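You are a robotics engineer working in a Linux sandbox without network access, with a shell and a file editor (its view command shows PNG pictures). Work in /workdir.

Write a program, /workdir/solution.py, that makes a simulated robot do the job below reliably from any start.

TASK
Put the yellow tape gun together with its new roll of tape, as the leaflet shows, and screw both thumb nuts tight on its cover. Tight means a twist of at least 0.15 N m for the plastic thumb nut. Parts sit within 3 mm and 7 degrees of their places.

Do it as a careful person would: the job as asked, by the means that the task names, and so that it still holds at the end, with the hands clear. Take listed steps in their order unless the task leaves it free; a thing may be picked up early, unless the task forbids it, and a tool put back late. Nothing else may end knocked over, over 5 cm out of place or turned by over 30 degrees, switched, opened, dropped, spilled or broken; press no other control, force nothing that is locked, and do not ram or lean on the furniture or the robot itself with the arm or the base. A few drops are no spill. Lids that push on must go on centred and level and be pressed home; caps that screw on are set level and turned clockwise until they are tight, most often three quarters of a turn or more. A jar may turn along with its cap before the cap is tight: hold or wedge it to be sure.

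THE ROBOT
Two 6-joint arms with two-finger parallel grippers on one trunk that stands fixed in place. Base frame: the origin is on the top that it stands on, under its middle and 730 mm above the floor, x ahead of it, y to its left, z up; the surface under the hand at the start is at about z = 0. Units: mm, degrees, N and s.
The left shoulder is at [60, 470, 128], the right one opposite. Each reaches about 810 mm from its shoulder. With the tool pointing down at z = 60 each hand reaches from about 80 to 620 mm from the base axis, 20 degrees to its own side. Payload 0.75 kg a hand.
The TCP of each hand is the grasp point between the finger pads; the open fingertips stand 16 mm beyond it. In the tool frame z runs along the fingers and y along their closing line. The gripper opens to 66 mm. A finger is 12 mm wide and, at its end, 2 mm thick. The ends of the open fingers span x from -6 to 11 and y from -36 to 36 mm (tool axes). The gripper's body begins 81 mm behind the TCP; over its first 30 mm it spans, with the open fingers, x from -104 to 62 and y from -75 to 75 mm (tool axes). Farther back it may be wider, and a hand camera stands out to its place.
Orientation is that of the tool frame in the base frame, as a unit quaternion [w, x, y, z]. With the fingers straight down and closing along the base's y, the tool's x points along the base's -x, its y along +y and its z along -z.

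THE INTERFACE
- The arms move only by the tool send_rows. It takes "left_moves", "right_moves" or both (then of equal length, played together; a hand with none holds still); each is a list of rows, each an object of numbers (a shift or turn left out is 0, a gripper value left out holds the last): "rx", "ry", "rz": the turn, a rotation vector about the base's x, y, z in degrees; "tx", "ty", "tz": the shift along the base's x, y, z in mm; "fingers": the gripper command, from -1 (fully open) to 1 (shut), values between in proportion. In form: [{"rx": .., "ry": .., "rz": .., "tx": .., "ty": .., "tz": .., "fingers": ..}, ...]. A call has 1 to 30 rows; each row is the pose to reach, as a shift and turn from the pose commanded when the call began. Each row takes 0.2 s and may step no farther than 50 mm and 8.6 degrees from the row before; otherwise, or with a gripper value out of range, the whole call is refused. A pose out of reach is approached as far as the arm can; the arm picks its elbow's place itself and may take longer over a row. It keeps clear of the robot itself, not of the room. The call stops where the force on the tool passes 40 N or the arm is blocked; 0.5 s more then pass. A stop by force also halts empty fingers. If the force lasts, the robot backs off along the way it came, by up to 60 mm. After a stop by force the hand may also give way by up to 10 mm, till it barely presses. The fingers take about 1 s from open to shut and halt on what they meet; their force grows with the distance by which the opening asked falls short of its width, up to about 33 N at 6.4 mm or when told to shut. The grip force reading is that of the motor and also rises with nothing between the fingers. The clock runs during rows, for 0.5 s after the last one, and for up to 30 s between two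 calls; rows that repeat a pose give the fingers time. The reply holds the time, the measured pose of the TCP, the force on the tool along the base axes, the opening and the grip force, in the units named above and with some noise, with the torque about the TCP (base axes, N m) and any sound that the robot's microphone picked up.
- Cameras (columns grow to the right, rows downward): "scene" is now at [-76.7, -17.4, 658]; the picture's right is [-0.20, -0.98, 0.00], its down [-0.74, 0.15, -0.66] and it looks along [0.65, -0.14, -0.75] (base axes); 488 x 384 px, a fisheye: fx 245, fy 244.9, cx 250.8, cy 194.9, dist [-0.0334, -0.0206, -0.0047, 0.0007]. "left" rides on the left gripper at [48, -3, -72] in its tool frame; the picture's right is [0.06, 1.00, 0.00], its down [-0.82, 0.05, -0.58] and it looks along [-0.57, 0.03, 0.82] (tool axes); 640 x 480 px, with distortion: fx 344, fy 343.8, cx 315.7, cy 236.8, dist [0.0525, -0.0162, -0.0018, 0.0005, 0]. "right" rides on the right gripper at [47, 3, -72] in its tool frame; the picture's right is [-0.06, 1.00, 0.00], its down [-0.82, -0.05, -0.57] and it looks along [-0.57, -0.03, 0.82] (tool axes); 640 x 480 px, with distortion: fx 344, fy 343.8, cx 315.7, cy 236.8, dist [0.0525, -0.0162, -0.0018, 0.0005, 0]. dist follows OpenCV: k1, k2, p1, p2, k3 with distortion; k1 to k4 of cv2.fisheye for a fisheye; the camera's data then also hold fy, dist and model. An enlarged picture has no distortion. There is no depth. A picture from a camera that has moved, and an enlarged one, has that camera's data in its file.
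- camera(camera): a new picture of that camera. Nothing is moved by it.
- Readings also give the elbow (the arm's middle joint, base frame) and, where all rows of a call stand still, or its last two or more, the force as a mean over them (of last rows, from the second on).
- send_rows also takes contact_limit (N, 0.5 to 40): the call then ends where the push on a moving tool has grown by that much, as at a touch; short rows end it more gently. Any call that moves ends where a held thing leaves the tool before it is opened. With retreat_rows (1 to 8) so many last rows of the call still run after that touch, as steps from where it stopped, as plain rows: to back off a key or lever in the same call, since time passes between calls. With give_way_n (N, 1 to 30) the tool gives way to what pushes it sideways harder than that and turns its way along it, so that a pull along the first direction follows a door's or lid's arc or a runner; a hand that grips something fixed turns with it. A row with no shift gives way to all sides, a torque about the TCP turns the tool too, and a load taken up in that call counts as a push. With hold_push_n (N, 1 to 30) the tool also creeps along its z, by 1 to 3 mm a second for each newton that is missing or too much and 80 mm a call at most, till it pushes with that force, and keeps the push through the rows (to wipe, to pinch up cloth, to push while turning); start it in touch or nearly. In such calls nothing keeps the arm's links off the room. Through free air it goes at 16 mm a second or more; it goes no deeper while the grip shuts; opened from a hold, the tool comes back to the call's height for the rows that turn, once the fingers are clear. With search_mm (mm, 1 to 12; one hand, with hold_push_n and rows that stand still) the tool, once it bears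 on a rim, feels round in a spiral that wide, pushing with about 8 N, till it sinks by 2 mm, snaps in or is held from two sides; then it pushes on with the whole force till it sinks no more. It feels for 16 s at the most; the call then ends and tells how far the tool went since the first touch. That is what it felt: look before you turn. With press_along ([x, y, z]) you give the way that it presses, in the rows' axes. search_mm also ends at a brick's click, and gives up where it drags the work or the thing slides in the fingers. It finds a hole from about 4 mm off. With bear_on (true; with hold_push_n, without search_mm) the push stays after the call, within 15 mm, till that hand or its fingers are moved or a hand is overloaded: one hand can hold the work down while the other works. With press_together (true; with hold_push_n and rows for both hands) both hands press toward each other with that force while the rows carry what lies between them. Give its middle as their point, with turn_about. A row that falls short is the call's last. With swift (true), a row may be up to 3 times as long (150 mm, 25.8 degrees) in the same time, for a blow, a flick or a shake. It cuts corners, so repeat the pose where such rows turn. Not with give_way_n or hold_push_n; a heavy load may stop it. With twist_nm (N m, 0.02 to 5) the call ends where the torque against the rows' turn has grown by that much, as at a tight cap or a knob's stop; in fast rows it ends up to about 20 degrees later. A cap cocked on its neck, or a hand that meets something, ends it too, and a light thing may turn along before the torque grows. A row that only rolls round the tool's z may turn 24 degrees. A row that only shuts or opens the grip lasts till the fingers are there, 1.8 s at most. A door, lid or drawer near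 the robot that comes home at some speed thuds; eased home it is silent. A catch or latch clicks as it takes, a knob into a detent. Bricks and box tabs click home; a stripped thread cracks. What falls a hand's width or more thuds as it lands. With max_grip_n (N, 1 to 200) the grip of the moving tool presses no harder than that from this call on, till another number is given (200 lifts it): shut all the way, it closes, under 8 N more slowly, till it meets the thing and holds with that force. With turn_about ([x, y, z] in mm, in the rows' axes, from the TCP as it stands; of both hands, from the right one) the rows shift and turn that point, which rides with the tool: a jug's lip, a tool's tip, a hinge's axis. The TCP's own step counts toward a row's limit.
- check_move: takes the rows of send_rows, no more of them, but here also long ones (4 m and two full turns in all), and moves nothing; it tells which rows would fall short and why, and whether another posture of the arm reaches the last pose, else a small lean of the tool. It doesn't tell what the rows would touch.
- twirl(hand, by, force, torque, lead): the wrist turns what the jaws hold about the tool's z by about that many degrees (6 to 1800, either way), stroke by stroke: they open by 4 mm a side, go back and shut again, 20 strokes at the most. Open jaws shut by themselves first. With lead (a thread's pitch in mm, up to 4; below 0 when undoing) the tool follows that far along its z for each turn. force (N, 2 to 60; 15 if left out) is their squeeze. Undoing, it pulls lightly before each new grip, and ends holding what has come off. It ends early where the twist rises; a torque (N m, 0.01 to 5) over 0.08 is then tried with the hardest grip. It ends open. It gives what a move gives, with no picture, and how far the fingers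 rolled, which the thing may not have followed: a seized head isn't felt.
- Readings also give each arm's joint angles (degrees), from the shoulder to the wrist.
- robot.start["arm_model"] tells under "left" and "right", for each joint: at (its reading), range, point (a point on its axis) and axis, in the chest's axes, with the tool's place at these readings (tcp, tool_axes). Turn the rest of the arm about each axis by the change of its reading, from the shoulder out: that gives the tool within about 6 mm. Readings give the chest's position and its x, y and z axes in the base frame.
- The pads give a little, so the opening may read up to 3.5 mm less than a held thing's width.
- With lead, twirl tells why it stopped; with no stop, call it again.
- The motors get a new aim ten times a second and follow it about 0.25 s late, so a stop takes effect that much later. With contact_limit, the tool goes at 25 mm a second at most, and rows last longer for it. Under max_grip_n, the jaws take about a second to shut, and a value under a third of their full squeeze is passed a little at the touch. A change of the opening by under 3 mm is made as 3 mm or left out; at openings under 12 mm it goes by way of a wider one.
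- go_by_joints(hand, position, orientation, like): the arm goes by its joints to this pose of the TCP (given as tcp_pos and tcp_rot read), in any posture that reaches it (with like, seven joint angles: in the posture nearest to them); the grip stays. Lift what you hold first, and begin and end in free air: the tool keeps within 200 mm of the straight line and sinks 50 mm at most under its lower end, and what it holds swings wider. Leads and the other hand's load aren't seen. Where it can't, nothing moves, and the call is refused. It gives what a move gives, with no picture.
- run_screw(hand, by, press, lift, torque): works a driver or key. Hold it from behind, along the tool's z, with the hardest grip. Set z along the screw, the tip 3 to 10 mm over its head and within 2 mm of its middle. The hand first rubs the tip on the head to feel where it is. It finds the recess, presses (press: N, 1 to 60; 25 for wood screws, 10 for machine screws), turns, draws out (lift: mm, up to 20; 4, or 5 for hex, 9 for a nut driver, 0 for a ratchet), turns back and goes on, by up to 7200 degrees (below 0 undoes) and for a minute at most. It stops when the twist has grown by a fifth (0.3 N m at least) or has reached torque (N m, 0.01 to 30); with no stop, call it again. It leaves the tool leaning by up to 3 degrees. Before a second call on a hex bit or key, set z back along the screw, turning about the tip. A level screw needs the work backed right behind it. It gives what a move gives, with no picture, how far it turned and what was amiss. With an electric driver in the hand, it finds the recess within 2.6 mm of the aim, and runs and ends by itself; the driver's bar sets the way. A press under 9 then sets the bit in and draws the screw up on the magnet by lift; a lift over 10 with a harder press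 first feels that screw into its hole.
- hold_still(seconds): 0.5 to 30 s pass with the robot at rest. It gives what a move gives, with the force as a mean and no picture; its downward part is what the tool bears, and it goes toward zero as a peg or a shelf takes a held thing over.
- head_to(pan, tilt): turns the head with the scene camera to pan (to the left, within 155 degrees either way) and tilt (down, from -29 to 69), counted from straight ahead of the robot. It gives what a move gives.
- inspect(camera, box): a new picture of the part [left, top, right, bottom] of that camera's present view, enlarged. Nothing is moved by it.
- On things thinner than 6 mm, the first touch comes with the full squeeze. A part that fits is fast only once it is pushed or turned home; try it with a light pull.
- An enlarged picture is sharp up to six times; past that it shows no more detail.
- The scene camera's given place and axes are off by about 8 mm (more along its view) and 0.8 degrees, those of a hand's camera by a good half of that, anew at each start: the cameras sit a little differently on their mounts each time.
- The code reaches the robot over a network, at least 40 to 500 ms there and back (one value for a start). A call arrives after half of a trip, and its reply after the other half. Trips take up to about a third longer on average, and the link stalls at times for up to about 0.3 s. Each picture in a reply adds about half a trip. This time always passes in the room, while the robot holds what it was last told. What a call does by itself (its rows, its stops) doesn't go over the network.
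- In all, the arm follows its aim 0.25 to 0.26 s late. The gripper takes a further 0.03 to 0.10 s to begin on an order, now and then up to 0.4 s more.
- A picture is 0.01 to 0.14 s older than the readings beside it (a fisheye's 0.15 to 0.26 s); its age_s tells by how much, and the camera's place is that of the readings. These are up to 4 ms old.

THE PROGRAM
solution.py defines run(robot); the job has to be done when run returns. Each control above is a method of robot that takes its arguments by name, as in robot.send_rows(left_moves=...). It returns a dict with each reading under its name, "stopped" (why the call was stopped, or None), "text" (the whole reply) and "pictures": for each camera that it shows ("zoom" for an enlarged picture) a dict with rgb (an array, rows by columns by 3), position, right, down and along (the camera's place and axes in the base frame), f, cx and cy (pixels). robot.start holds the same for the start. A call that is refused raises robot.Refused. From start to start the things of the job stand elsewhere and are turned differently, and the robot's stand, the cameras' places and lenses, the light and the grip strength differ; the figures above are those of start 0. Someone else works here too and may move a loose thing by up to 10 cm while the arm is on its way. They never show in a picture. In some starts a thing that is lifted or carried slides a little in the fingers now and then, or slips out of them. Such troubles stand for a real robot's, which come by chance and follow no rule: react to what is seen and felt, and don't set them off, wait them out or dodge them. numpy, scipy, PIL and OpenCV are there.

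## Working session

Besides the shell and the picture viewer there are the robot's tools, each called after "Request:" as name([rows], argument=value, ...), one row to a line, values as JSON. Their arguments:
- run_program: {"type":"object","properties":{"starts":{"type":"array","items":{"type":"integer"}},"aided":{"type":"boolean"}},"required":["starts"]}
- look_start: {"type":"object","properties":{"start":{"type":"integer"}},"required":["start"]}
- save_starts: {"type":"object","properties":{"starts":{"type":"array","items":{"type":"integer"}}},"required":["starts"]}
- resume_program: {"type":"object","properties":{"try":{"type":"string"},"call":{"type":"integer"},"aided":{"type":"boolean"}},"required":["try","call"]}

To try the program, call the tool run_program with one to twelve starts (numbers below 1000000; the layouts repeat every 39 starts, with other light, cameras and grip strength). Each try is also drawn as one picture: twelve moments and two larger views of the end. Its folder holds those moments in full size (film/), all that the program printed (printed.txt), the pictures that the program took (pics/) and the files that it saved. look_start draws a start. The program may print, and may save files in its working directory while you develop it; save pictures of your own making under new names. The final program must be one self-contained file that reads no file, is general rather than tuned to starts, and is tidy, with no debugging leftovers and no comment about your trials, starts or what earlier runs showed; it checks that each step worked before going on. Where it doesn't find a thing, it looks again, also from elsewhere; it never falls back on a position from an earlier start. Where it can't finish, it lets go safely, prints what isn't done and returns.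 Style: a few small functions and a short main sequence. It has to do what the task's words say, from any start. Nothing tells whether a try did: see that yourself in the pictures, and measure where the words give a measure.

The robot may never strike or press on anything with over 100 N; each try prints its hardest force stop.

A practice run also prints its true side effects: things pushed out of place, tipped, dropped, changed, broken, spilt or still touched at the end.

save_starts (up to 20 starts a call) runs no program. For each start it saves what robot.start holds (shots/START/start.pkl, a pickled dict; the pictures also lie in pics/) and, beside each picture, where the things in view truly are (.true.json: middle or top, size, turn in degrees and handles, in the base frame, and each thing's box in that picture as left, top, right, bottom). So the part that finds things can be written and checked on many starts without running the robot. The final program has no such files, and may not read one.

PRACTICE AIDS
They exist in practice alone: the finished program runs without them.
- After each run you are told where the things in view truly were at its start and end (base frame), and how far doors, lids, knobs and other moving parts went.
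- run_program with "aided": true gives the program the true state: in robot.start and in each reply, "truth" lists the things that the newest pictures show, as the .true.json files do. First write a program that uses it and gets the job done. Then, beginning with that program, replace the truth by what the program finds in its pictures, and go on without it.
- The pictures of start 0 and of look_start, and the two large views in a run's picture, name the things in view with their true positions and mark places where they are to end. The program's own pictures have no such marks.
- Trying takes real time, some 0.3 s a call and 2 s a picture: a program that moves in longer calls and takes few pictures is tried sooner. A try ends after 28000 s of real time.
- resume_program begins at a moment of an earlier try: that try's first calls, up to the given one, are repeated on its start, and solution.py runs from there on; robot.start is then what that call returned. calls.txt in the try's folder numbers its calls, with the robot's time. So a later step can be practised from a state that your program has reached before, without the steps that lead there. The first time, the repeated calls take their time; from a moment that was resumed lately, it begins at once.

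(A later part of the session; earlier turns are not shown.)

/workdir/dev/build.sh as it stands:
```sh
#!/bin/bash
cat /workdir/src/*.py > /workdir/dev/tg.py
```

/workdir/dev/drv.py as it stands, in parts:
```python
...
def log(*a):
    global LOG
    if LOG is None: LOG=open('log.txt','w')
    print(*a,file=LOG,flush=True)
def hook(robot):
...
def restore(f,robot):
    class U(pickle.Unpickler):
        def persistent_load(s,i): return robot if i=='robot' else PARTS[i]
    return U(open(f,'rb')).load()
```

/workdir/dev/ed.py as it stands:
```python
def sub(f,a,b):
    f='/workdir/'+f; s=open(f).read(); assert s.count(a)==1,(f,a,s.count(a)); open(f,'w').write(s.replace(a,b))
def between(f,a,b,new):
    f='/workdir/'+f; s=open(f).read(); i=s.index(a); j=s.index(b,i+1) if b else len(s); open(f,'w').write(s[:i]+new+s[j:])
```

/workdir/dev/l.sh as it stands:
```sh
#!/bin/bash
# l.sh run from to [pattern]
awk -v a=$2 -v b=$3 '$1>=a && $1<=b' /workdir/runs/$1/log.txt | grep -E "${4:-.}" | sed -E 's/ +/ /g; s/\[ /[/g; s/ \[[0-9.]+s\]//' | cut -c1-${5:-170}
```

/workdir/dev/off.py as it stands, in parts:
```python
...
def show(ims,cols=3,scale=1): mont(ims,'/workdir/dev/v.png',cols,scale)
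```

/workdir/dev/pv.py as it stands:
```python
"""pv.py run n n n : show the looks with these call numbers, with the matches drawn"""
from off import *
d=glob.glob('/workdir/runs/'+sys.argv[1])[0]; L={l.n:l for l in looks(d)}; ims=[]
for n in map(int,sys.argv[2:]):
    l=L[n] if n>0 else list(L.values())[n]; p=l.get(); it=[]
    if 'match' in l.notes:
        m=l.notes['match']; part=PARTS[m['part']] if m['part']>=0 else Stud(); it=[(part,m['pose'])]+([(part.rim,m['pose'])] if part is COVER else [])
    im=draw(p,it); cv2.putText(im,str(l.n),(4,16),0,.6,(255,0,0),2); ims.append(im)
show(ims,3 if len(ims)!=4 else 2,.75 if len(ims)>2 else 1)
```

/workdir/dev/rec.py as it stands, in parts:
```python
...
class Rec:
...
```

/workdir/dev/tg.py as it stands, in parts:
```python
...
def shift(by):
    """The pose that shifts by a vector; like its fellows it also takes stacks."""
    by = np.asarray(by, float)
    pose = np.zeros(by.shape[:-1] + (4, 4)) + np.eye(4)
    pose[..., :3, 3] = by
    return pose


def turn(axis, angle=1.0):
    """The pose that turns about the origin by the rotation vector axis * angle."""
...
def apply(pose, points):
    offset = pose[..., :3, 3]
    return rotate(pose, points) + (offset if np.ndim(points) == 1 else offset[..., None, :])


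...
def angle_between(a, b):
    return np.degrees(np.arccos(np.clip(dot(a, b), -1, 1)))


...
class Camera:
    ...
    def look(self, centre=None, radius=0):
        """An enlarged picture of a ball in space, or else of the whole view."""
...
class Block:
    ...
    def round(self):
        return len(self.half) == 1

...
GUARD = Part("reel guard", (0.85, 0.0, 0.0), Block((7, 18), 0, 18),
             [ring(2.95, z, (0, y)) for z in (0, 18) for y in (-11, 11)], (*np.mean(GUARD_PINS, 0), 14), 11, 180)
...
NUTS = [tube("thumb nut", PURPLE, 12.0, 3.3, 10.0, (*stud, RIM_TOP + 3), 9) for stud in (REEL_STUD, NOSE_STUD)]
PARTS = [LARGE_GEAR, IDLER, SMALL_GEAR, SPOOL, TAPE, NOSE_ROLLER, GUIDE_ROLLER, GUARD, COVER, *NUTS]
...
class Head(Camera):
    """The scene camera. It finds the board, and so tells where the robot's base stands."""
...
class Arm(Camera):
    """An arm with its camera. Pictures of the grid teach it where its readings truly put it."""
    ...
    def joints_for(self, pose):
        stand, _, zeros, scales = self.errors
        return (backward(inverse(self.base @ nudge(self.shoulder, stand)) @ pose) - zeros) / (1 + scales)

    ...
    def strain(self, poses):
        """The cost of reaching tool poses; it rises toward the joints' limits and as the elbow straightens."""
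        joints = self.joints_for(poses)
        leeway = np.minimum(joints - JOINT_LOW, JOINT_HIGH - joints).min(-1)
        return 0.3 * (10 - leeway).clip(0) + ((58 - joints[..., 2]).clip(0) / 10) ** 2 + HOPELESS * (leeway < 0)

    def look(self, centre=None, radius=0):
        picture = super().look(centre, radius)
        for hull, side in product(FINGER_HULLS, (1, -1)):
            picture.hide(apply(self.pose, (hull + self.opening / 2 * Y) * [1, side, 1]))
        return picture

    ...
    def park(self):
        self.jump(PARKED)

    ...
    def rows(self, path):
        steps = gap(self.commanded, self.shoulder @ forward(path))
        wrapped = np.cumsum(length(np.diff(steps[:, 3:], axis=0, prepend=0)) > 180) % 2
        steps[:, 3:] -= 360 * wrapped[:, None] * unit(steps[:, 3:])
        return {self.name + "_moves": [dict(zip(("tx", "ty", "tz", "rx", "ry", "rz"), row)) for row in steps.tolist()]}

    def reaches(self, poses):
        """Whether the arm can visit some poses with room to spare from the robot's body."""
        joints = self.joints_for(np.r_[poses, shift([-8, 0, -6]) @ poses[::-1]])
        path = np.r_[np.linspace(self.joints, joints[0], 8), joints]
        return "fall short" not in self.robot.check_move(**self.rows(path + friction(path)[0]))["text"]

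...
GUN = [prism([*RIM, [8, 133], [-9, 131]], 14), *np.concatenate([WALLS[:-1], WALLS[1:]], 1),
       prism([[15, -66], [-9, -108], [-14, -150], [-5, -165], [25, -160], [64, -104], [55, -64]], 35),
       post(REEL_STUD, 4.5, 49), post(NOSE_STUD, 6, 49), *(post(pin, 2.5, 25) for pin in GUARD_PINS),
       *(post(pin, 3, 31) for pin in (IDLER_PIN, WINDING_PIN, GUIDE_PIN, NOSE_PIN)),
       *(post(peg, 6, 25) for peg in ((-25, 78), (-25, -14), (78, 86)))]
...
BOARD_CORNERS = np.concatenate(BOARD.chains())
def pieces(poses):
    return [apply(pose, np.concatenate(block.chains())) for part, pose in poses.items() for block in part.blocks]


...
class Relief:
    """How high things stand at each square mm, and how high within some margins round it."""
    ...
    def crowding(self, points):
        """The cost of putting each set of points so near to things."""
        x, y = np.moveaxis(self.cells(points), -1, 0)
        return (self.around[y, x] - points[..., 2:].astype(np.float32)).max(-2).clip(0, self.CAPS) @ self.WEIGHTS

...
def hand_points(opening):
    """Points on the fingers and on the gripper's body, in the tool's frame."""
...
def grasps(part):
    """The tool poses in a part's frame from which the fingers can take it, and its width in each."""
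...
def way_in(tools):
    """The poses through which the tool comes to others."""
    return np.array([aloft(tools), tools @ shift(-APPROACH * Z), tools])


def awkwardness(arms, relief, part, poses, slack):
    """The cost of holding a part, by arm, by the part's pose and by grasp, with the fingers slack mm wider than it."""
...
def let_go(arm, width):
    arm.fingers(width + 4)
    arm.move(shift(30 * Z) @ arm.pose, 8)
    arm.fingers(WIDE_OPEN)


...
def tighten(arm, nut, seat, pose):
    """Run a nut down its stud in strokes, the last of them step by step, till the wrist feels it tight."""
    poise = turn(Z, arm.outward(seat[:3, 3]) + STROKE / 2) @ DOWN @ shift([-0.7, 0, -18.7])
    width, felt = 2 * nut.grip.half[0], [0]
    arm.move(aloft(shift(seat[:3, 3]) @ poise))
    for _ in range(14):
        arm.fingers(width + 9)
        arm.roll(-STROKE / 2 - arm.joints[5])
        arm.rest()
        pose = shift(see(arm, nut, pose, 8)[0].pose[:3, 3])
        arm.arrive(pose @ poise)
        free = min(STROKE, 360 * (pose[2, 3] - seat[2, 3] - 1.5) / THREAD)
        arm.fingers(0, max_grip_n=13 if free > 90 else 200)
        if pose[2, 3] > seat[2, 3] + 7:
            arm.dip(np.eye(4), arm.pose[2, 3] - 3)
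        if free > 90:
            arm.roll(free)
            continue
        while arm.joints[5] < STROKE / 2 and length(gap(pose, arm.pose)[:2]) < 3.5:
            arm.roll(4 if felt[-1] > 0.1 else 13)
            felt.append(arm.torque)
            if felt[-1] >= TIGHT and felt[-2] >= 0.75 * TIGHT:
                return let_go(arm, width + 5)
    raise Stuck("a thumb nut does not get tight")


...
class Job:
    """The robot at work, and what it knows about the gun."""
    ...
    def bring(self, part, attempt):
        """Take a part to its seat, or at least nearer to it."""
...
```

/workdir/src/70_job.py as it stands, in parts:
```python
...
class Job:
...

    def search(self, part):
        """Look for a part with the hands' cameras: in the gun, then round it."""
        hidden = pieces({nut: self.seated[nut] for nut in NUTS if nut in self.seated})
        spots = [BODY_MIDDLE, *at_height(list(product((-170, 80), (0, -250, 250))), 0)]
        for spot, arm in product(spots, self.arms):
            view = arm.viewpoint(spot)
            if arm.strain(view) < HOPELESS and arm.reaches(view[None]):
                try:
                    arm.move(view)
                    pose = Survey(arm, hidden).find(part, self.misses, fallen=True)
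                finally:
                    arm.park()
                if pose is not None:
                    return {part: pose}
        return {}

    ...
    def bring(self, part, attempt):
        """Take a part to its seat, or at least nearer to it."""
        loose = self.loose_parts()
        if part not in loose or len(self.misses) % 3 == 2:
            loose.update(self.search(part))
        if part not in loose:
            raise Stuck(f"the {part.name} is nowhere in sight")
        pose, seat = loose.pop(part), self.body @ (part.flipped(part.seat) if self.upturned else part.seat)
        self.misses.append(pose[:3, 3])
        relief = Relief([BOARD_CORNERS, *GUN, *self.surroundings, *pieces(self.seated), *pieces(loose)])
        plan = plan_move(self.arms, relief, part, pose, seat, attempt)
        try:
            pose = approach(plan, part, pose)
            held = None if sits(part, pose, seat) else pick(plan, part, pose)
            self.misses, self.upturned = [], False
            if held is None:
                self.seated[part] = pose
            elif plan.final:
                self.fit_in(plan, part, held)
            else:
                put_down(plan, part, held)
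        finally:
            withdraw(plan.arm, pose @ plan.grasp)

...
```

```bash
cd /workdir && dev/l.sh 037_start88 179 350 "plan|PRINT|locate small|settle small" 170 | grep -v "share 0.[0-3]" | head -40
```

```text
179 PRINT Trying again: DROPPED small gear 49 short.
197 locate small gear [119.66 239.73 16.4 ] tilt 54.3 share 0.46 26 from guess
205 locate small gear [27.38 -18.27 19.12] tilt 37.6 share 0.4 35 from guess
210 locate small gear [-84.6 39.41 18.61] tilt 40.9 share 0.46 69 from guess
218 locate small gear [59.48 61.3 25.34] tilt 39.1 share 0.54 31 from guess
219 locate small gear [87.24 263.75 34.37] tilt 39.5 share 0.7 66 from guess
219 settle small gear [87.24 263.75 34.37] 39.5
222 plan_move ===== small gear left final True w 17.0 target [40.44 47.69 14.97] q take [-47. 42. 58. 2. 79. 134.] q put [-56. 52. 52. -28. 44. -128.] pitch 39.0
230 PRINT Trying again: the small gear is not where it should be.
246 locate small gear [83.04 366.12 18.9 ] tilt 72.5 share 0.75 73 from guess
246 settle small gear [74.13 362.77 29.31] 72.6
249 plan_move ===== small gear left final True w 17.0 target [40.44 47.69 14.97] q take [-25. 16. 114. -45. 38. -74.] q put [-63. 48. 59. 5. 32. -2.] pitch 39.0
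254 locate small gear [73.68 373.04 30.14] tilt 103.1 share 0.67 72 from guess
254 settle small gear [73.65 373.21 30.92] 103.3
262 PRINT Trying again: the left arm halted: stopped in row 8 (left hand): the force on the tool passed its limit at 46 N (the readings are from after the stop); the comm
280 locate small gear [123.75 -305.92 12.86] tilt 46.7 share 0.42 55 from guess
281 locate small gear [119.81 240.26 16.47] tilt 53.4 share 0.44 27 from guess
288 locate small gear [20.72 -1.24 32.18] tilt 41.3 share 0.46 30 from guess
293 locate small gear [-83.36 38.07 20.33] tilt 41.3 share 0.46 71 from guess
301 locate small gear [46.12 48.66 37.3 ] tilt 39.8 share 0.6 36 from guess
303 locate small gear [90.15 218.05 -8.11] tilt 31.4 share 0.62 71 from guess
304 locate small gear [87.79 259.79 34.49] tilt 39.7 share 0.73 67 from guess
304 settle small gear [87.79 259.79 34.49] 39.7
307 plan_move ===== small gear left final True w 17.0 target [40.44 47.69 14.97] q take [-45. 41. 60. -2. 75. -36.] q put [-63. 48. 59. 5. 32. -2.] pitch 39.0
314 PRINT Trying again: the small gear is not where it should be.
330 locate small gear [67.95 364.57 23.92] tilt 72.6 share 0.82 94 from guess
330 settle small gear [63.89 362.71 29.69] 72.4
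333 plan_move ===== small gear left final True w 17.0 target [40.44 47.69 14.97] q take [-25. 16. 112. -43. 44. -82.] q put [-63. 48. 59. 5. 32. -2.] pitch 39.0
338 locate small gear [62.55 373.01 29.8 ] tilt 102.5 share 0.64 68 from guess
338 settle small gear [61.61 373.09 31.24] 104.6
346 PRINT Trying again: the left arm halted: stopped in row 8 (left hand): the force on the tool passed its limit at 49 N (the readings are from after the stop); the comm
```

```bash
cd /workdir; grep "locate small" runs/037_start88/log.txt | awk '$1>179 && $1<830' | tr -d '[]' | awk '{dx=$5-49; dy=$6-69; if (dx*dx+dy*dy<900) print $1,$5,$6,$7,$9,$11,$12}' | head -12; python3 dev/pv.py 037_start88 218 301 219
```

```text
206 52.76 56.01 25.9 42.9 0.34 89
218 59.48 61.3 25.34 39.1 0.54 31
289 53.42 54.35 26.22 46.0 0.37 90
301 46.12 48.66 37.3 39.8 0.6 36
373 53.51 54.24 25.92 46.2 0.37 90
385 44.61 50.18 37.34 39.9 0.56 32
423 53.53 54.87 25.51 45.5 0.36 89
435 59.76 61.79 24.93 38.6 0.54 32
474 53.91 54.94 25.47 44.4 0.38 98
486 60.06 61.9 25.32 39.6 0.53 32
527 53.14 54.06 25.69 46.0 0.37 91
539 45.6 47.49 36.97 40.7 0.51 28
```

View /workdir/dev/v.png

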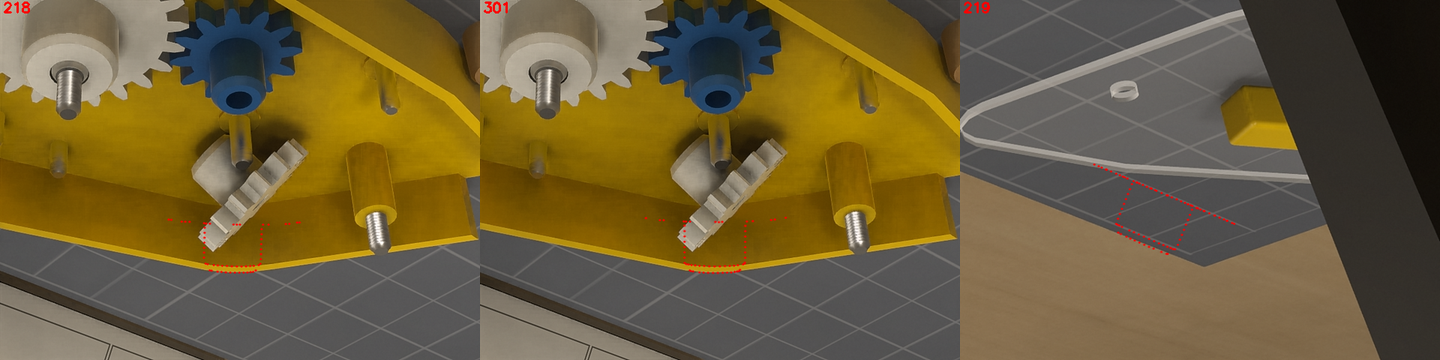

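```bash
cd /workdir && cat > dev/e3.py <<'EOF'
import sys; sys.path.insert(0,'/workdir/dev')
from ed import *
sub('src/70_job.py','''    def search(self, part):
        """Look for a part with the hands' cameras: in the gun, then round it."""
        hidden = pieces({nut: self.seated[nut] for nut in NUTS if nut in self.seated})
''','''    def search(self, part, loose):
        """Look for a part with the hands' cameras, in the gun and then round it, leaving out the other loose ones."""
        known = loose | {nut: self.seated[nut] for nut in NUTS if nut in self.seated}
        hidden = pieces({other: pose for other, pose in known.items() if other is not part})
''')
sub('src/70_job.py','self.search(part))','self.search(part, loose))')
EOF
python3 dev/e3.py; bash dev/build.sh; ls dev/*.png | tr '\n' ' '; ls runs/001*/pics runs/002*/pics | grep -v json | tr '\n' ' '
```

```text
dev/m0.png dev/m1.png dev/v.png ls: cannot access 'runs/001*/pics': No such file or directory
ls: cannot access 'runs/002*/pics': No such file or directory
```

```bash
cd /workdir && cat > solution.py <<'EOF'
import sys; sys.path.insert(0,'/workdir/dev')
from tg import *
def run(robot):
    arms=[Arm(robot,n) for n in('left','right')]; h=Head(robot)
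    for i,y in enumerate((130,-130)):
        p=h.look(np.array([240,y,130.]),150); cv2.imwrite(f'leaf{i}.png',p.rgb[...,::-1])
EOF
```

```text
(no output)
```

Request:
resume_program(try="033_start1050", call=0)

```text
refused: call: 1 to 623 in that try
```

```bash
cd /workdir && cp dev/tg.py solution.py; cd dev; python3 - <<'EOF'
from off import *
ims=[cv2.imread(f)[...,::-1].copy() for f in sorted(glob.glob('/workdir/runs/038*/leaf*.png'))]
show(ims,2,1.5)
EOF
```

```text
Traceback (most recent call last):
  File "<stdin>", line 3, in <module>
  File "/workdir/dev/off.py", line 27, in show
    def show(ims,cols=3,scale=1): mont(ims,'/workdir/dev/v.png',cols,scale)
                                  ~~~~^^^^^^^^^^^^^^^^^^^^^^^^^^^^^^^^^^^^^
  File "/workdir/dev/mont.py", line 6, in mont
    w=int(max(i.width for i in ims)*scale);h=int(max(i.height for i in ims)*scale)
          ~~~^^^^^^^^^^^^^^^^^^^^^^
ValueError: max() iterable argument is empty
```

View /workdir/dev/v.png

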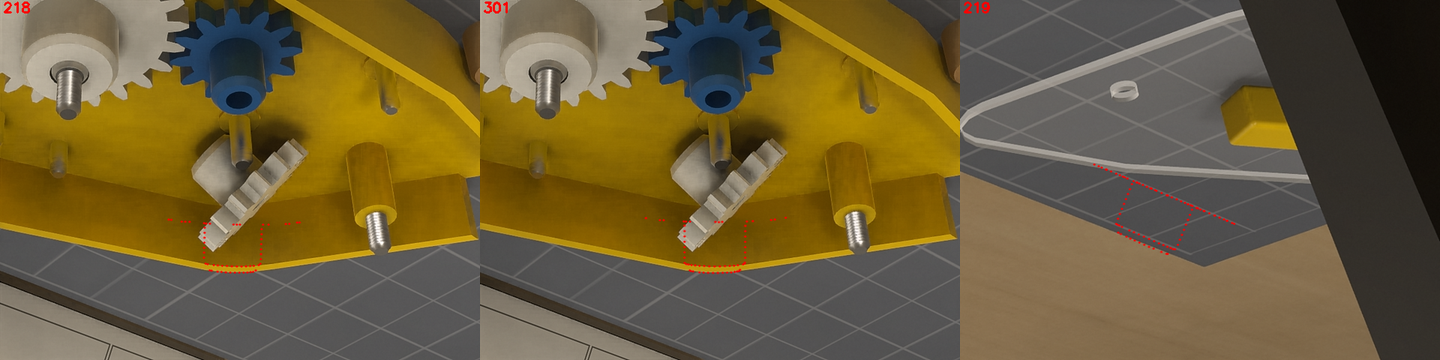

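```bash
cd /workdir && cat > solution.py <<'EOF'
import sys; sys.path.insert(0,'/workdir/dev')
from tg import *
from rec import Rec
def run(robot):
    robot=Rec(robot); robot.start=robot.camera(camera='scene'); h=Head(robot)
    for i,y in enumerate((125,-125)):
        p=h.look(np.array([240,y,130.]),140); cv2.imwrite(f'leaf{i}.png',p.rgb[...,::-1].astype('u1'))
EOF
```

```text
(no output)
```

Request:
resume_program(try="033_start1050", call=2)

```text
start 1050: the program ran to its end; ended at 6 s after 10 calls; force stops 0; side effects: none; picture: runs/038_start1050/film.png
truly, at the start (base frame, mm): large reel gear middle [199.0, -414.0, 22.0], turned -156.0 degrees; idler gear middle [274.0, -341.0, 22.0], turned 54.0 degrees; small winding gear middle [458.0, -429.0, 22.0], turned 105.0 degrees; adhesive tape roll middle [442.0, -556.0, 17.0], turned -144.0 degrees; take-up spool middle [370.0, -490.0, 18.0], turned -108.0 degrees; guide roller middle [214.0, -511.0, 21.0], turned -43.0 degrees; nose roller middle [150.0, 68.0, 10.0], turned -12.0 degrees; reel guard middle [207.0, -165.0, 20.0], turned -12.0 degrees; tape gun cover middle [414.0, 173.0, 19.0], turned 85.0 degrees; plastic thumb nut middle [219.0, 22.0, 16.0], turned -168.0 degrees; plastic thumb nut middle [257.0, -88.0, 16.0], turned 135.0 degrees; wooden stamp middle [290.0, 570.0, 11.0], turned -82.0 degrees; box leaflet middle [518.0, 730.0, 133.0], turned -90.0 degrees; tape gun body middle [386.0, -192.0, 30.0], turned -90.0 degrees; grey project board middle [345.0, -180.0, 13.0], turned -90.0 degrees
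truly, at the end (base frame, mm): large reel gear middle [199.0, -414.0, 22.0], turned -156.0 degrees; idler gear middle [274.0, -341.0, 22.0], turned 54.0 degrees; small winding gear middle [458.0, -429.0, 22.0], turned 105.0 degrees; adhesive tape roll middle [442.0, -556.0, 17.0], turned -144.0 degrees; take-up spool middle [370.0, -490.0, 18.0], turned -108.0 degrees; nose roller middle [150.0, 68.0, 10.0], turned -12.0 degrees; reel guard middle [207.0, -165.0, 20.0], turned -12.0 degrees; tape gun cover middle [414.0, 173.0, 19.0], turned 85.0 degrees; plastic thumb nut middle [219.0, 22.0, 16.0], turned -168.0 degrees; plastic thumb nut middle [257.0, -88.0, 16.0], turned 135.0 degrees; wooden stamp middle [290.0, 570.0, 11.0], turned -82.0 degrees; box leaflet middle [518.0, 730.0, 133.0], turned -90.0 degrees; tape gun body middle [386.0, -192.0, 30.0], turned -90.0 degrees; grey project board middle [345.0, -180.0, 13.0], turned -90.0 degrees; white tray middle [230.0, -780.0, 14.0], turned -90.0 degrees; tape gun leaflet middle [610.0, -180.0, 133.0], turned -90.0 degrees
```

```bash
cd /workdir && cp dev/tg.py solution.py; cd dev; python3 - <<'EOF'
from off import *
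ims=[cv2.imread(f)[...,::-1].copy() for f in sorted(glob.glob('/workdir/runs/03[89]*/leaf*.png'))]
show(ims,2,1.5)
EOF
```

```text
(no output)
```

View /workdir/dev/v.png

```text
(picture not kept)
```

```bash
cd /workdir && cmp dev/tg.py solution.py && python3 - <<'EOF'
import glob,numpy as np
for d in sorted(glob.glob('runs/027*')):
    seq=[];out=[]
    for l in open(d+'/log.txt'):
        w=l.split()
        if len(w)>4 and w[1]=='roll' and w[2] in('4','13'): seq.append(float(w[4]))
        elif len(w)>1 and w[1] in('STATE','PRINT') and seq: out.append(seq); seq=[]
    for s in out: print(d[-7:],len(s),'free',np.percentile(s,25).round(2),'last',s[-6:])
EOF
```

```text
start12 36 free 0.04 last [0.06, 0.03, 0.07, 0.22, 0.24, 0.31]
start12 48 free 0.04 last [0.05, 0.08, 0.19, 0.23, 0.25, 0.29]
start17 28 free 0.02 last [0.12, 0.21, 0.18, 0.21, 0.3, 0.31]
start17 49 free 0.02 last [0.13, 0.16, 0.16, 0.27, 0.27, 0.32]
start26 27 free 0.03 last [0.05, 0.09, 0.22, 0.24, 0.26, 0.37]
start26 50 free 0.03 last [0.15, 0.14, 0.2, 0.25, 0.28, 0.34]
start41 23 free 0.03 last [0.03, 0.02, 0.03, 0.2, 0.25, 0.29]
start41 38 free 0.03 last [0.05, 0.13, 0.2, 0.26, 0.26, 0.31]
start58 26 free 0.02 last [0.01, 0.09, 0.25, 0.1, 0.31, 0.32]
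start58 50 free 0.03 last [0.14, 0.03, 0.35, 0.02, 0.37, 0.39]
_start6 10 free 0.08 last [0.23, 0.22, 0.21, 0.26, 0.28, 0.33]
_start6 33 free 0.03 last [0.11, 0.14, 0.21, 0.26, 0.26, 0.33]
_start7 30 free 0.03 last [-0.01, 0.02, 0.05, 0.19, 0.25, 0.31]
_start7 46 free 0.01 last [0.06, 0.03, 0.19, 0.21, 0.28, 0.33]
_start8 28 free 0.02 last [0.06, 0.06, 0.02, 0.08, 0.24, 0.29]
_start8 37 free 0.02 last [0.03, 0.04, 0.07, 0.21, 0.28, 0.34]
```

```bash
cd /workdir && python3 - <<'EOF'
import sys; sys.path.insert(0,'/workdir/dev')
from ed import *
sub('src/60_handling.py','''                return let_go(arm, width + 5)''','''                print(f"The twist on a thumb nut rose from {np.percentile(felt, 25):.2f} to {felt[-1]:.2f} N m.")
                return let_go(arm, width + 5)''')
EOF
bash dev/build.sh; cp dev/tg.py solution.py; cp solution.py dev/good_v2.py; awk 'length>120' solution.py | wc -l; python3 -c "import solution"; rm -rf __pycache__
```

```text
0
```

Request:
run_program(starts=[2064,2038,2029,2032,2039,2042])

```text
start 2064: the program ran to its end; ended at 1155 s after 795 calls; force stops 0; side effects: none; picture: runs/039_start2064/film.png
truly, at the start (base frame, mm): large reel gear middle [199.0, -414.0, 22.0], turned -156.0 degrees; idler gear middle [274.0, -341.0, 22.0], turned 54.0 degrees; small winding gear middle [458.0, -429.0, 22.0], turned 105.0 degrees; adhesive tape roll middle [442.0, -556.0, 17.0], turned -144.0 degrees; take-up spool middle [370.0, -490.0, 18.0], turned -108.0 degrees; nose roller middle [150.0, 68.0, 10.0], turned -12.0 degrees; reel guard middle [207.0, -165.0, 20.0], turned -12.0 degrees; tape gun cover middle [415.0, 173.0, 19.0], turned 84.0 degrees; plastic thumb nut middle [219.0, 22.0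, 16.0], turned -168.0 degrees; plastic thumb nut middle [257.0, -88.0, 16.0], turned 135.0 degrees; grey project board middle [345.0, -180.0, 13.0], turned -90.0 degrees; tape gun body middle [386.0, -192.0, 30.0], turned -90.0 degrees; tape gun leaflet middle [610.0, -180.0, 133.0], turned -90.0 degrees; white tray middle [230.0, -780.0, 14.0], turned -90.0 degrees
truly, at the end (base frame, mm): large reel gear middle [380.0, -196.0, 26.0], turned 48.0 degrees; idler gear middle [362.0, -157.0, 26.0], turned -168.0 degrees; small winding gear middle [386.0, -133.0, 26.0], turned 110.0 degrees; adhesive tape roll middle [379.0, -195.0, 27.0], turned 79.0 degrees; take-up spool middle [387.0, -133.0, 28.0], turned -105.0 degrees; guide roller middle [344.0, -117.0, 25.0], turned 2.0 degrees; nose roller middle [347.0, -59.0, 25.0], turned 85.0 degrees; reel guard middle [427.0, -179.0, 23.0], turned 90.0 degrees; tape gun cover middle [385.0, -150.0, 45.0], turned -91.0 degrees; plastic thumb nut middle [375.0, -92.0, 45.0], turned -167.0 degrees; plastic thumb nut middle [380.0, -196.0, 45.0], turned -128.0 degrees; wooden stamp middle [290.0, 570.0, 11.0], turned -82.0 degrees; tape gun body middle [386.0, -193.0, 30.0], turned -91.0 degrees; box leaflet middle [519.0, 730.0, 133.0], turned -90.0 degrees; grey project board middle [345.0, -180.0, 13.0], turned -90.0 degrees; white tray middle [230.0, -780.0, 14.0], turned -90.0 degrees
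The twist on a thumb nut rose from 0.01 to 0.37 N m.
The twist on a thumb nut rose from 0.03 to 0.35 N m.
The tape gun is put together and both thumb nuts are tight.

start 2038: the program ran to its end; ended at 1211 s after 829 calls; force stops 0; side effects: none; picture: runs/039_start2038/film.png
truly, at the start (base frame, mm): large reel gear middle [195.0, -259.0, 22.0], turned 175.0 degrees; idler gear middle [227.0, -355.0, 22.0], turned -47.0 degrees; small winding gear middle [358.0, -477.0, 22.0], turned 93.0 degrees; adhesive tape roll middle [438.0, -473.0, 17.0], turned 146.0 degrees; take-up spool middle [490.0, -552.0, 18.0], turned -150.0 degrees; guide roller middle [245.0, -166.0, 21.0], turned 117.0 degrees; nose roller middle [166.0, 23.0, 10.0], turned 90.0 degrees; reel guard middle [166.0, -89.0, 7.0], turned 109.0 degrees; tape gun cover middle [395.0, 117.0, 19.0], turned 118.0 degrees; plastic thumb nut middle [110.0, 71.0, 5.0], turned 5.0 degrees; plastic thumb nut middle [265.0, 165.0, 16.0], turned 169.0 degrees; wooden stamp middle [290.0, 570.0, 11.0], turned -82.0 degrees; box leaflet middle [519.0, 730.0, 133.0], turned -90.0 degrees; tape gun body middle [386.0, -192.0, 30.0], turned -90.0 degrees; grey project board middle [345.0, -180.0, 13.0], turned -90.0 degrees; tape gun leaflet middle [610.0, -180.0, 133.0], turned -90.0 degrees
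truly, at the end (base frame, mm): large reel gear middle [379.0, -196.0, 26.0], turned 167.0 degrees; idler gear middle [361.0, -157.0, 26.0], turned 68.0 degrees; adhesive tape roll middle [380.0, -196.0, 27.0], turned 173.0 degrees; nose roller middle [344.0, -61.0, 25.0], turned -120.0 degrees; reel guard middle [225.0, -10.0, 20.0], turned -90.0 degrees; tape gun cover middle [395.0, 117.0, 19.0], turned 118.0 degrees; plastic thumb nut middle [110.0, 71.0, 5.0], turned 5.0 degrees; plastic thumb nut middle [265.0, 165.0, 16.0], turned 169.0 degrees; wooden stamp middle [290.0, 570.0, 11.0], turned -82.0 degrees; tape gun body middle [386.0, -193.0, 30.0], turned -89.0 degrees; box leaflet middle [519.0, 730.0, 133.0], turned -90.0 degrees; grey project board middle [345.0, -180.0, 13.0], turned -90.0 degrees; white tray middle [230.0, -780.0, 14.0], turned -90.0 degrees; tape gun leaflet middle [610.0, -180.0, 133.0], turned -90.0 degrees
Stopped: too many tries with the reel guard. Not yet fast in the gun: reel guard, cover, thumb nut, thumb nut

start 2029: the program ran to its end; ended at 1214 s after 855 calls; force stops 0; side effects: none; picture: runs/039_start2029/film.png
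truly, at the start (base frame, mm): large reel gear middle [265.0, -463.0, 22.0], turned 33.0 degrees; idler gear middle [171.0, -320.0, 16.0], turned 28.0 degrees; small winding gear middle [343.0, -349.0, 22.0], turned 91.0 degrees; adhesive tape roll middle [450.0, -388.0, 17.0], turned -105.0 degrees; take-up spool middle [418.0, -479.0, 14.0], turned -4.0 degrees; nose roller middle [278.0, 140.0, 21.0], turned -128.0 degrees; reel guard middle [210.0, 225.0, 20.0], turned 61.0 degrees; tape gun cover middle [413.0, 277.0, 19.0], turned -154.0 degrees; plastic thumb nut middle [148.0, 102.0, 5.0], turned -15.0 degrees; plastic thumb nut middle [148.0, -178.0, 5.0], turned -170.0 degrees; wooden stamp middle [290.0, 670.0, 11.0], turned -82.0 degrees; white tray middle [230.0, -680.0, 14.0], turned -90.0 degrees; tape gun body middle [386.0, -92.0, 30.0], turned -90.0 degrees; box leaflet middle [519.0, 830.0, 133.0], turned -90.0 degrees
truly, at the end (base frame, mm): idler gear middle [362.0, -54.0, 26.0], turned 12.0 degrees; adhesive tape roll middle [379.0, -93.0, 27.0], turned 90.0 degrees; nose roller middle [345.0, 43.0, 25.0], turned 37.0 degrees; reel guard middle [427.0, -75.0, 23.0], turned 90.0 degrees; tape gun cover middle [386.0, -48.0, 45.0], turned -90.0 degrees; plastic thumb nut middle [373.0, 11.0, 45.0], turned -41.0 degrees; wooden stamp middle [290.0, 670.0, 11.0], turned -82.0 degrees; white tray middle [230.0, -680.0, 14.0], turned -90.0 degrees; paint pot middle [60.0, -690.0, 24.0], turned -90.0 degrees; tape gun body middle [386.0, -90.0, 30.0], turned -90.0 degrees; box leaflet middle [519.0, 830.0, 133.0], turned -90.0 degrees
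Trying again: the tape roll is not where it should be.
The twist on a thumb nut rose from 0.03 to 0.31 N m.
The twist on a thumb nut rose from 0.04 to 0.31 N m.
The tape gun is put together and both thumb nuts are tight.

start 2032: the program ran to its end; ended at 1216 s after 790 calls; force stops 0; side effects: none; picture: runs/039_start2032/film.png
truly, at the start (base frame, mm): large reel gear middle [161.0, -240.0, 16.0], turned 107.0 degrees; idler gear middle [182.0, -326.0, 18.0], turned 132.0 degrees; small winding gear middle [330.0, -414.0, 22.0], turned -97.0 degrees; adhesive tape roll middle [456.0, -398.0, 17.0], turned -56.0 degrees; take-up spool middle [407.0, -317.0, 18.0], turned 29.0 degrees; nose roller middle [175.0, 38.0, 10.0], turned 119.0 degrees; reel guard middle [197.0, -163.0, 20.0], turned 106.0 degrees; tape gun cover middle [341.0, 190.0, 19.0], turned 16.0 degrees; plastic thumb nut middle [145.0, -171.0, 5.0], turned -6.0 degrees; plastic thumb nut middle [279.0, 52.0, 16.0], turned 69.0 degrees; tape gun body middle [386.0, -92.0, 30.0], turned -90.0 degrees; wooden stamp middle [290.0, 670.0, 11.0], turned -82.0 degrees; grey project board middle [345.0, -80.0, 13.0], turned -90.0 degrees; tape gun leaflet middle [613.0, -60.0, 133.0], turned -90.0 degrees; box leaflet middle [519.0, 830.0, 133.0], turned -90.0 degrees; white tray middle [230.0, -680.0, 14.0], turned -90.0 degrees
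truly, at the end (base frame, mm): idler gear middle [361.0, -54.0, 26.0], turned 44.0 degrees; adhesive tape roll middle [380.0, -92.0, 27.0], turned 151.0 degrees; nose roller middle [345.0, 43.0, 25.0], turned -40.0 degrees; reel guard middle [427.0, -75.0, 23.0], turned 90.0 degrees; tape gun cover middle [386.0, -48.0, 45.0], turned -90.0 degrees; plastic thumb nut middle [373.0, 11.0, 45.0], turned 49.0 degrees; wooden stamp middle [290.0, 670.0, 11.0], turned -82.0 degrees; white tray middle [230.0, -680.0, 14.0], turned -90.0 degrees; paint pot middle [60.0, -690.0, 24.0], turned -90.0 degrees; tape gun body middle [386.0, -90.0, 30.0], turned -90.0 degrees; box leaflet middle [519.0, 830.0, 133.0], turned -90.0 degrees
Trying again: the small gear is not where it should be.
The twist on a thumb nut rose from 0.03 to 0.35 N m.
The twist on a thumb nut rose from 0.04 to 0.31 N m.
The tape gun is put together and both thumb nuts are tight.

start 2039: the program ran to its end; ended at 1328 s after 767 calls; force stops 0; side effects: none; picture: runs/039_start2039/film.png
truly, at the start (base frame, mm): large reel gear middle [244.0, -479.0, 19.0], turned 24.0 degrees; idler gear middle [191.0, -290.0, 22.0], turned 28.0 degrees; small winding gear middle [302.0, -378.0, 22.0], turned -69.0 degrees; adhesive tape roll middle [478.0, -463.0, 17.0], turned 18.0 degrees; take-up spool middle [459.0, -395.0, 18.0], turned -28.0 degrees; nose roller middle [270.0, 69.0, 21.0], turned 84.0 degrees; reel guard middle [287.0, -161.0, 20.0], turned -113.0 degrees; tape gun cover middle [392.0, 269.0, 19.0], turned -120.0 degrees; plastic thumb nut middle [204.0, -53.0, 16.0], turned -69.0 degrees; plastic thumb nut middle [230.0, 172.0, 16.0], turned -161.0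 degrees; wooden stamp middle [290.0, 670.0, 11.0], turned -82.0 degrees; box leaflet middle [519.0, 830.0, 133.0], turned -90.0 degrees; tape gun body middle [386.0, -92.0, 30.0], turned -90.0 degrees; grey project board middle [345.0, -80.0, 13.0], turned -90.0 degrees
truly, at the end (base frame, mm): idler gear middle [361.0, -55.0, 26.0], turned 133.0 degrees; adhesive tape roll middle [380.0, -94.0, 27.0], turned -119.0 degrees; nose roller middle [346.0, 42.0, 25.0], turned -173.0 degrees; reel guard middle [427.0, -76.0, 23.0], turned -90.0 degrees; tape gun cover middle [385.0, -49.0, 45.0], turned -90.0 degrees; plastic thumb nut middle [374.0, 10.0, 45.0], turned 177.0 degrees; wooden stamp middle [290.0, 670.0, 11.0], turned -82.0 degrees; white tray middle [230.0, -680.0, 14.0], turned -90.0 degrees; paint pot middle [60.0, -690.0, 24.0], turned -90.0 degrees; tape gun body middle [386.0, -91.0, 30.0], turned -90.0 degrees; box leaflet middle [519.0, 830.0, 133.0], turned -90.0 degrees
The twist on a thumb nut rose from 0.02 to 0.35 N m.
The twist on a thumb nut rose from 0.03 to 0.29 N m.
The tape gun is put together and both thumb nuts are tight.

start 2042: the program ran to its end; ended at 1404 s after 855 calls; force stops 0; side effects: none; picture: runs/039_start2042/film.png
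truly, at the start (base frame, mm): large reel gear middle [168.0, -307.0, 17.0], turned 88.0 degrees; idler gear middle [259.0, -118.0, 22.0], turned -40.0 degrees; small winding gear middle [472.0, -464.0, 22.0], turned -142.0 degrees; adhesive tape roll middle [395.0, -422.0, 17.0], turned 170.0 degrees; take-up spool middle [344.0, -357.0, 18.0], turned 48.0 degrees; nose roller middle [163.0, -46.0, 10.0], turned -47.0 degrees; reel guard middle [154.0, 174.0, 9.0], turned 21.0 degrees; tape gun cover middle [395.0, 255.0, 19.0], turned -94.0 degrees; plastic thumb nut middle [272.0, 42.0, 16.0], turned 176.0 degrees; plastic thumb nut middle [182.0, 229.0, 11.0], turned 75.0 degrees; wooden stamp middle [290.0, 670.0, 11.0], turned -82.0 degrees; tape gun body middle [386.0, -92.0, 30.0], turned -90.0 degrees; box leaflet middle [518.0, 830.0, 133.0], turned -90.0 degrees; grey project board middle [345.0, -80.0, 13.0], turned -90.0 degrees
truly, at the end (base frame, mm): idler gear middle [361.0, -54.0, 26.0], turned 104.0 degrees; adhesive tape roll middle [380.0, -94.0, 27.0], turned 167.0 degrees; nose roller middle [345.0, 43.0, 25.0], turned -173.0 degrees; reel guard middle [427.0, -75.0, 23.0], turned 90.0 degrees; tape gun cover middle [386.0, -48.0, 45.0], turned -90.0 degrees; plastic thumb nut middle [373.0, 11.0, 45.0], turned -110.0 degrees; wooden stamp middle [290.0, 670.0, 11.0], turned -82.0 degrees; white tray middle [230.0, -680.0, 14.0], turned -90.0 degrees; paint pot middle [60.0, -690.0, 24.0], turned -90.0 degrees; tape gun body middle [386.0, -90.0, 30.0], turned -90.0 degrees; box leaflet middle [518.0, 830.0, 133.0], turned -90.0 degrees
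The twist on a thumb nut rose from 0.06 to 0.30 N m.
Trying again: the thumb nut does not go onto its pin.
The twist on a thumb nut rose from 0.03 to 0.31 N m.
The tape gun is put together and both thumb nuts are tight.
```

```bash
cd /workdir; dev/l.sh 037_start88 2140 2480 "plan_move|reaches.*False" 200 | cut -c1-170 | uniq | head -30; tail -3 runs/039_start2038/calls.txt; cat > dev/res.py <<'EOF'
import sys,os,glob; sys.path.insert(0,'/workdir/dev')
from drv import *
import traceback
def run(robot):
    robot=hook(robot)
    try:
        robot.start=dict(robot.hold_still(seconds=1)); robot.start['pictures']={c:robot.camera(camera=c)['pictures'][c] for c in('left','right','scene')}
        job=Job(robot); job.seated={p:p.seat for p in PARTS[:7]}
        for a in range(4):
            if GUARD not in job.seated: job.bring(GUARD,a)
    except Exception: log('PRINT',traceback.format_exc())
EOF
cp dev/res.py solution.py
```

```text
2157 plan_move ===== nose roller left final False w 21.1 target [-120. 230. 21.52] q take [-79. 28. 91. 2. 60. 103.] q put [-72. 25. 94. 2. 60. 111.] pitch 90.0
2200 reaches right False
2201 reaches right False
2202 reaches right False
2203 reaches left False
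2204 reaches left False
2205 reaches left False
2207 reaches left False
2209 plan_move ===== nose roller left final False w 21.1 target [-120. 230. 11.] q take [-93. 30. 103. 59. 65. -124.] q put [-52. 25. 105. -47. 54. -65.] pitch 39.0
2247 plan_move ===== nose roller right final True w 21.1 target [2.39 121.82 14.83] q take [73. 44. 58. -1. 78. -122.] q put [56. 34. 76. -1. 70. -135.] pitch 0.0
2287 plan_move ===== nose roller left final False w 21.1 target [-120. 230. 11.] q take [-77. 42. 73. 45. 62. 85.] q put [-91. 29. 103. 60. 64. -122.] pitch 51.0
2327 plan_move ===== nose roller right final True w 21.1 target [2.39 121.82 14.83] q take [73. 44. 57. -1. 78. -91.] q put [56. 34. 76. -1. 70. -135.] pitch 0.0
2371 plan_move ===== guide roller right final True w 14.0 target [-0.2 63.56 14.82] q take [61. 20. 102. -4. 72. -8.] q put [45. 31. 83. 13. 74. 59.] pitch 15.0
2414 plan_move ===== reel guard right final False w 36 target [-80. -10. 18.] q take [75. 18. 107. -1. 54. 60.] q put [56. 9. 119. -1. 52. 69.] pitch 90.0
2452 plan_move ===== reel guard right final True w 36 target [83. 3.47 14.03] q take [84. 16. 129. -63. 61. 143.] q put [52. 19. 114. -59. 36. -79.] pitch 39.0
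827 1205.4 s send_rows
828 1207.9 s send_rows
829 1210.6 s go_by_joints
```

Request:
resume_program(try="039_start2038", call=829)

```text
start 2038: the program ran to its end; ended at 1371 s after 98 calls; force stops 0; side effects: none; picture: runs/040_start2038/film.png
truly, at the start (base frame, mm): large reel gear middle [195.0, -259.0, 22.0], turned 175.0 degrees; idler gear middle [227.0, -355.0, 22.0], turned -47.0 degrees; small winding gear middle [358.0, -477.0, 22.0], turned 93.0 degrees; adhesive tape roll middle [438.0, -473.0, 17.0], turned 146.0 degrees; take-up spool middle [490.0, -552.0, 18.0], turned -150.0 degrees; guide roller middle [245.0, -166.0, 21.0], turned 117.0 degrees; nose roller middle [166.0, 23.0, 10.0], turned 90.0 degrees; reel guard middle [166.0, -89.0, 7.0], turned 109.0 degrees; tape gun cover middle [395.0, 117.0, 19.0], turned 118.0 degrees; plastic thumb nut middle [110.0, 71.0, 5.0], turned 5.0 degrees; plastic thumb nut middle [265.0, 165.0, 16.0], turned 169.0 degrees; wooden stamp middle [290.0, 570.0, 11.0], turned -82.0 degrees; box leaflet middle [519.0, 730.0, 133.0], turned -90.0 degrees; tape gun body middle [386.0, -192.0, 30.0], turned -90.0 degrees; grey project board middle [345.0, -180.0, 13.0], turned -90.0 degrees; tape gun leaflet middle [610.0, -180.0, 133.0], turned -90.0 degrees
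truly, at the end (base frame, mm): large reel gear middle [379.0, -196.0, 26.0], turned 167.0 degrees; idler gear middle [361.0, -157.0, 26.0], turned 68.0 degrees; small winding gear middle [385.0, -133.0, 26.0], turned -63.0 degrees; adhesive tape roll middle [380.0, -196.0, 27.0], turned 173.0 degrees; reel guard middle [427.0, -177.0, 23.0], turned -89.0 degrees; tape gun cover middle [395.0, 117.0, 19.0], turned 118.0 degrees; plastic thumb nut middle [110.0, 71.0, 5.0], turned 5.0 degrees; plastic thumb nut middle [265.0, 165.0, 16.0], turned 169.0 degrees; wooden stamp middle [290.0, 570.0, 11.0], turned -82.0 degrees; tape gun body middle [386.0, -193.0, 30.0], turned -89.0 degrees; box leaflet middle [519.0, 730.0, 133.0], turned -90.0 degrees; grey project board middle [345.0, -180.0, 13.0], turned -90.0 degrees; white tray middle [230.0, -780.0, 14.0], turned -90.0 degrees; tape gun leaflet middle [610.0, -180.0, 133.0], turned -90.0 degrees
```

```bash
cd /workdir && cp dev/good_v2.py solution.py; dev/l.sh 040_start2038 1 400 "plan_move|reaches|settle reel|PRINT" 200 | cut -c1-170 | head -40
```

```text
56 settle reel guard [-119.47 169.87 11.02] 0.0
60 reaches right True
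61 reaches right True
61 plan_move ===== reel guard right final True w 36 target [82.15 3.33 14. ] q take [82. 30. 89. -33. 61. -78.] q put [48. 19. 108. -34. 39. -104.] pitch 28.0
67 settle reel guard [-119.85 169.77 10.96] 0.0
```

```bash
cd /workdir && awk '{print $4}' runs/039_start2038/calls.txt | uniq -c | awk '$2=="check_move"{printf "%s ",$1}'; echo; ls runs/040_start2038/*.pkl; ls runs/037_start88/state24*.pkl; cd dev; cat > tg1.py <<'EOF'
from drv import *
for f in sys.argv[1:]:
    job=restore(f,None); part=next(p for p in PARTS[5:] if p not in job.seated)
    relief=Relief([BOARD_CORNERS,*GUN,*job.surroundings,*pieces(job.seated)])
    seats=job.body@part.seat@turn(Z,np.array([0,180])); holds,widths=grasps(part)
    put=1.5*awkwardness(job.arms,relief,part,seats,4)
    print(f,part.name)
    for i in np.argsort(put.ravel())[:16:2]:
        a,t,g=np.unravel_index(i,put.shape); arm=job.arms[a]; tool=seats[t]@holds[g]
        print(arm.name,widths[g],round(180-angle_between(holds[g][:3,2],Z)),round(put[a,t,g],1),'strain',arm.strain(way_in(tool)),'crowd',relief.crowding(apply(tool,hand_points(widths[g]+4))).round(1),arm.joints_for(tool).round())
EOF
python3 tg1.py /workdir/runs/040_start2038/state*.pkl /workdir/runs/037_start88/state243*.pkl
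```

```text
2 2 2 2 2 4 2 2 2 4 4 5 4 4 2 3 3 4 4 3 
runs/040_start2038/log.pkl
runs/040_start2038/state49.pkl
runs/037_start88/state2436.pkl
runs/037_start88/state2473.pkl
/workdir/runs/040_start2038/state49.pkl reel guard
right 36 28 8.8 strain [0. 0. 0.] crowd 3.5 [  48.   19.  108.  -34.   39. -104.]
right 36 28 11.7 strain [0. 0. 0.] crowd 3.5 [ 48.  19. 107. -33.  39.  75.]
right 36 39 15.5 strain [0. 0. 0.] crowd 5.6 [ 52.  18. 114. -58.  36. -79.]
right 36 39 19.3 strain [0. 0. 0.] crowd 5.6 [ 51.  18. 113. -57.  36.  99.]
right 36 15 22.1 strain [0. 0. 0.] crowd 14.0 [  44.   22.   99.  -14.   49. -124.]
right 36 15 23.7 strain [0. 0. 0.] crowd 14.0 [ 43.  23.  97. -14.  50.  55.]
right 14 15 70.9 strain [0. 0. 0.] crowd 46.6 [ 33.  24.  96.  15.  53. 118.]
right 14 15 72.5 strain [0. 0. 0.] crowd 46.6 [ 34.  24.  95.  15.  54. -61.]
/workdir/runs/037_start88/state2436.pkl reel guard
right 36 39 11.7 strain [0. 0. 0.] crowd 3.1 [ 52.  19. 114. -59.  36. -79.]
right 36 39 15.5 strain [0. 0. 0.] crowd 3.1 [ 51.  19. 113. -58.  36.  99.]
right 36 28 19.7 strain [0. 0. 0.] crowd 10.7 [  48.   19.  108.  -35.   39. -104.]
right 36 15 21.8 strain [0. 0. 0.] crowd 13.8 [  44.   22.   98.  -14.   49. -124.]
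right 36 28 22.5 strain [0. 0. 0.] crowd 10.7 [ 48.  19. 106. -34.  39.  75.]
right 36 15 23.4 strain [0. 0. 0.] crowd 13.8 [ 43.  23.  97. -14.  50.  55.]
right 14 0 81.6 strain [0. 0. 0.] crowd 54.4 [ 39.  29.  85.  -1.  66. -47.]
right 14 0 81.6 strain [0. 0. 0.] crowd 54.4 [ 38.  29.  86.  -1.  66. 133.]
```

```bash
cd /workdir && cat > solution.py <<'EOF'
import sys,os,glob; sys.path.insert(0,'/workdir/dev')
from drv import *
def run(robot):
    robot=Rec(robot); job=restore('/workdir/runs/040_start2038/state49.pkl',robot); arm=job.arms[1]; arm.park()
    holds,widths=grasps(GUARD); pose=shift([-119.85,169.8,11]); 
    for name,P in (('take',pose),('put',GUARD.seat)):
      for h,w in zip(holds,widths):
        t=P@h
        if w<30 or t[0,2]<-.01 or t[2,2]>-.7 or arm.strain(way_in(t)).max()>100: continue
        r=[int(arm.reaches(way_in(shift([x,0,0])@t))) for x in (10,5,0,-3,-6,-10,-20)]
        log(name,round(180-angle_between(t[:3,2],Z)),arm.joints_for(t).round(),r)
        if not r[-1]:
            j=arm.joints_for(way_in(shift([-28,0,-6])@t)); path=np.r_[np.linspace(arm.joints,j[0],8),j]; log(robot.check_move(**arm.rows(path))['text'][:260])
EOF
```

```text
(no output)
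```

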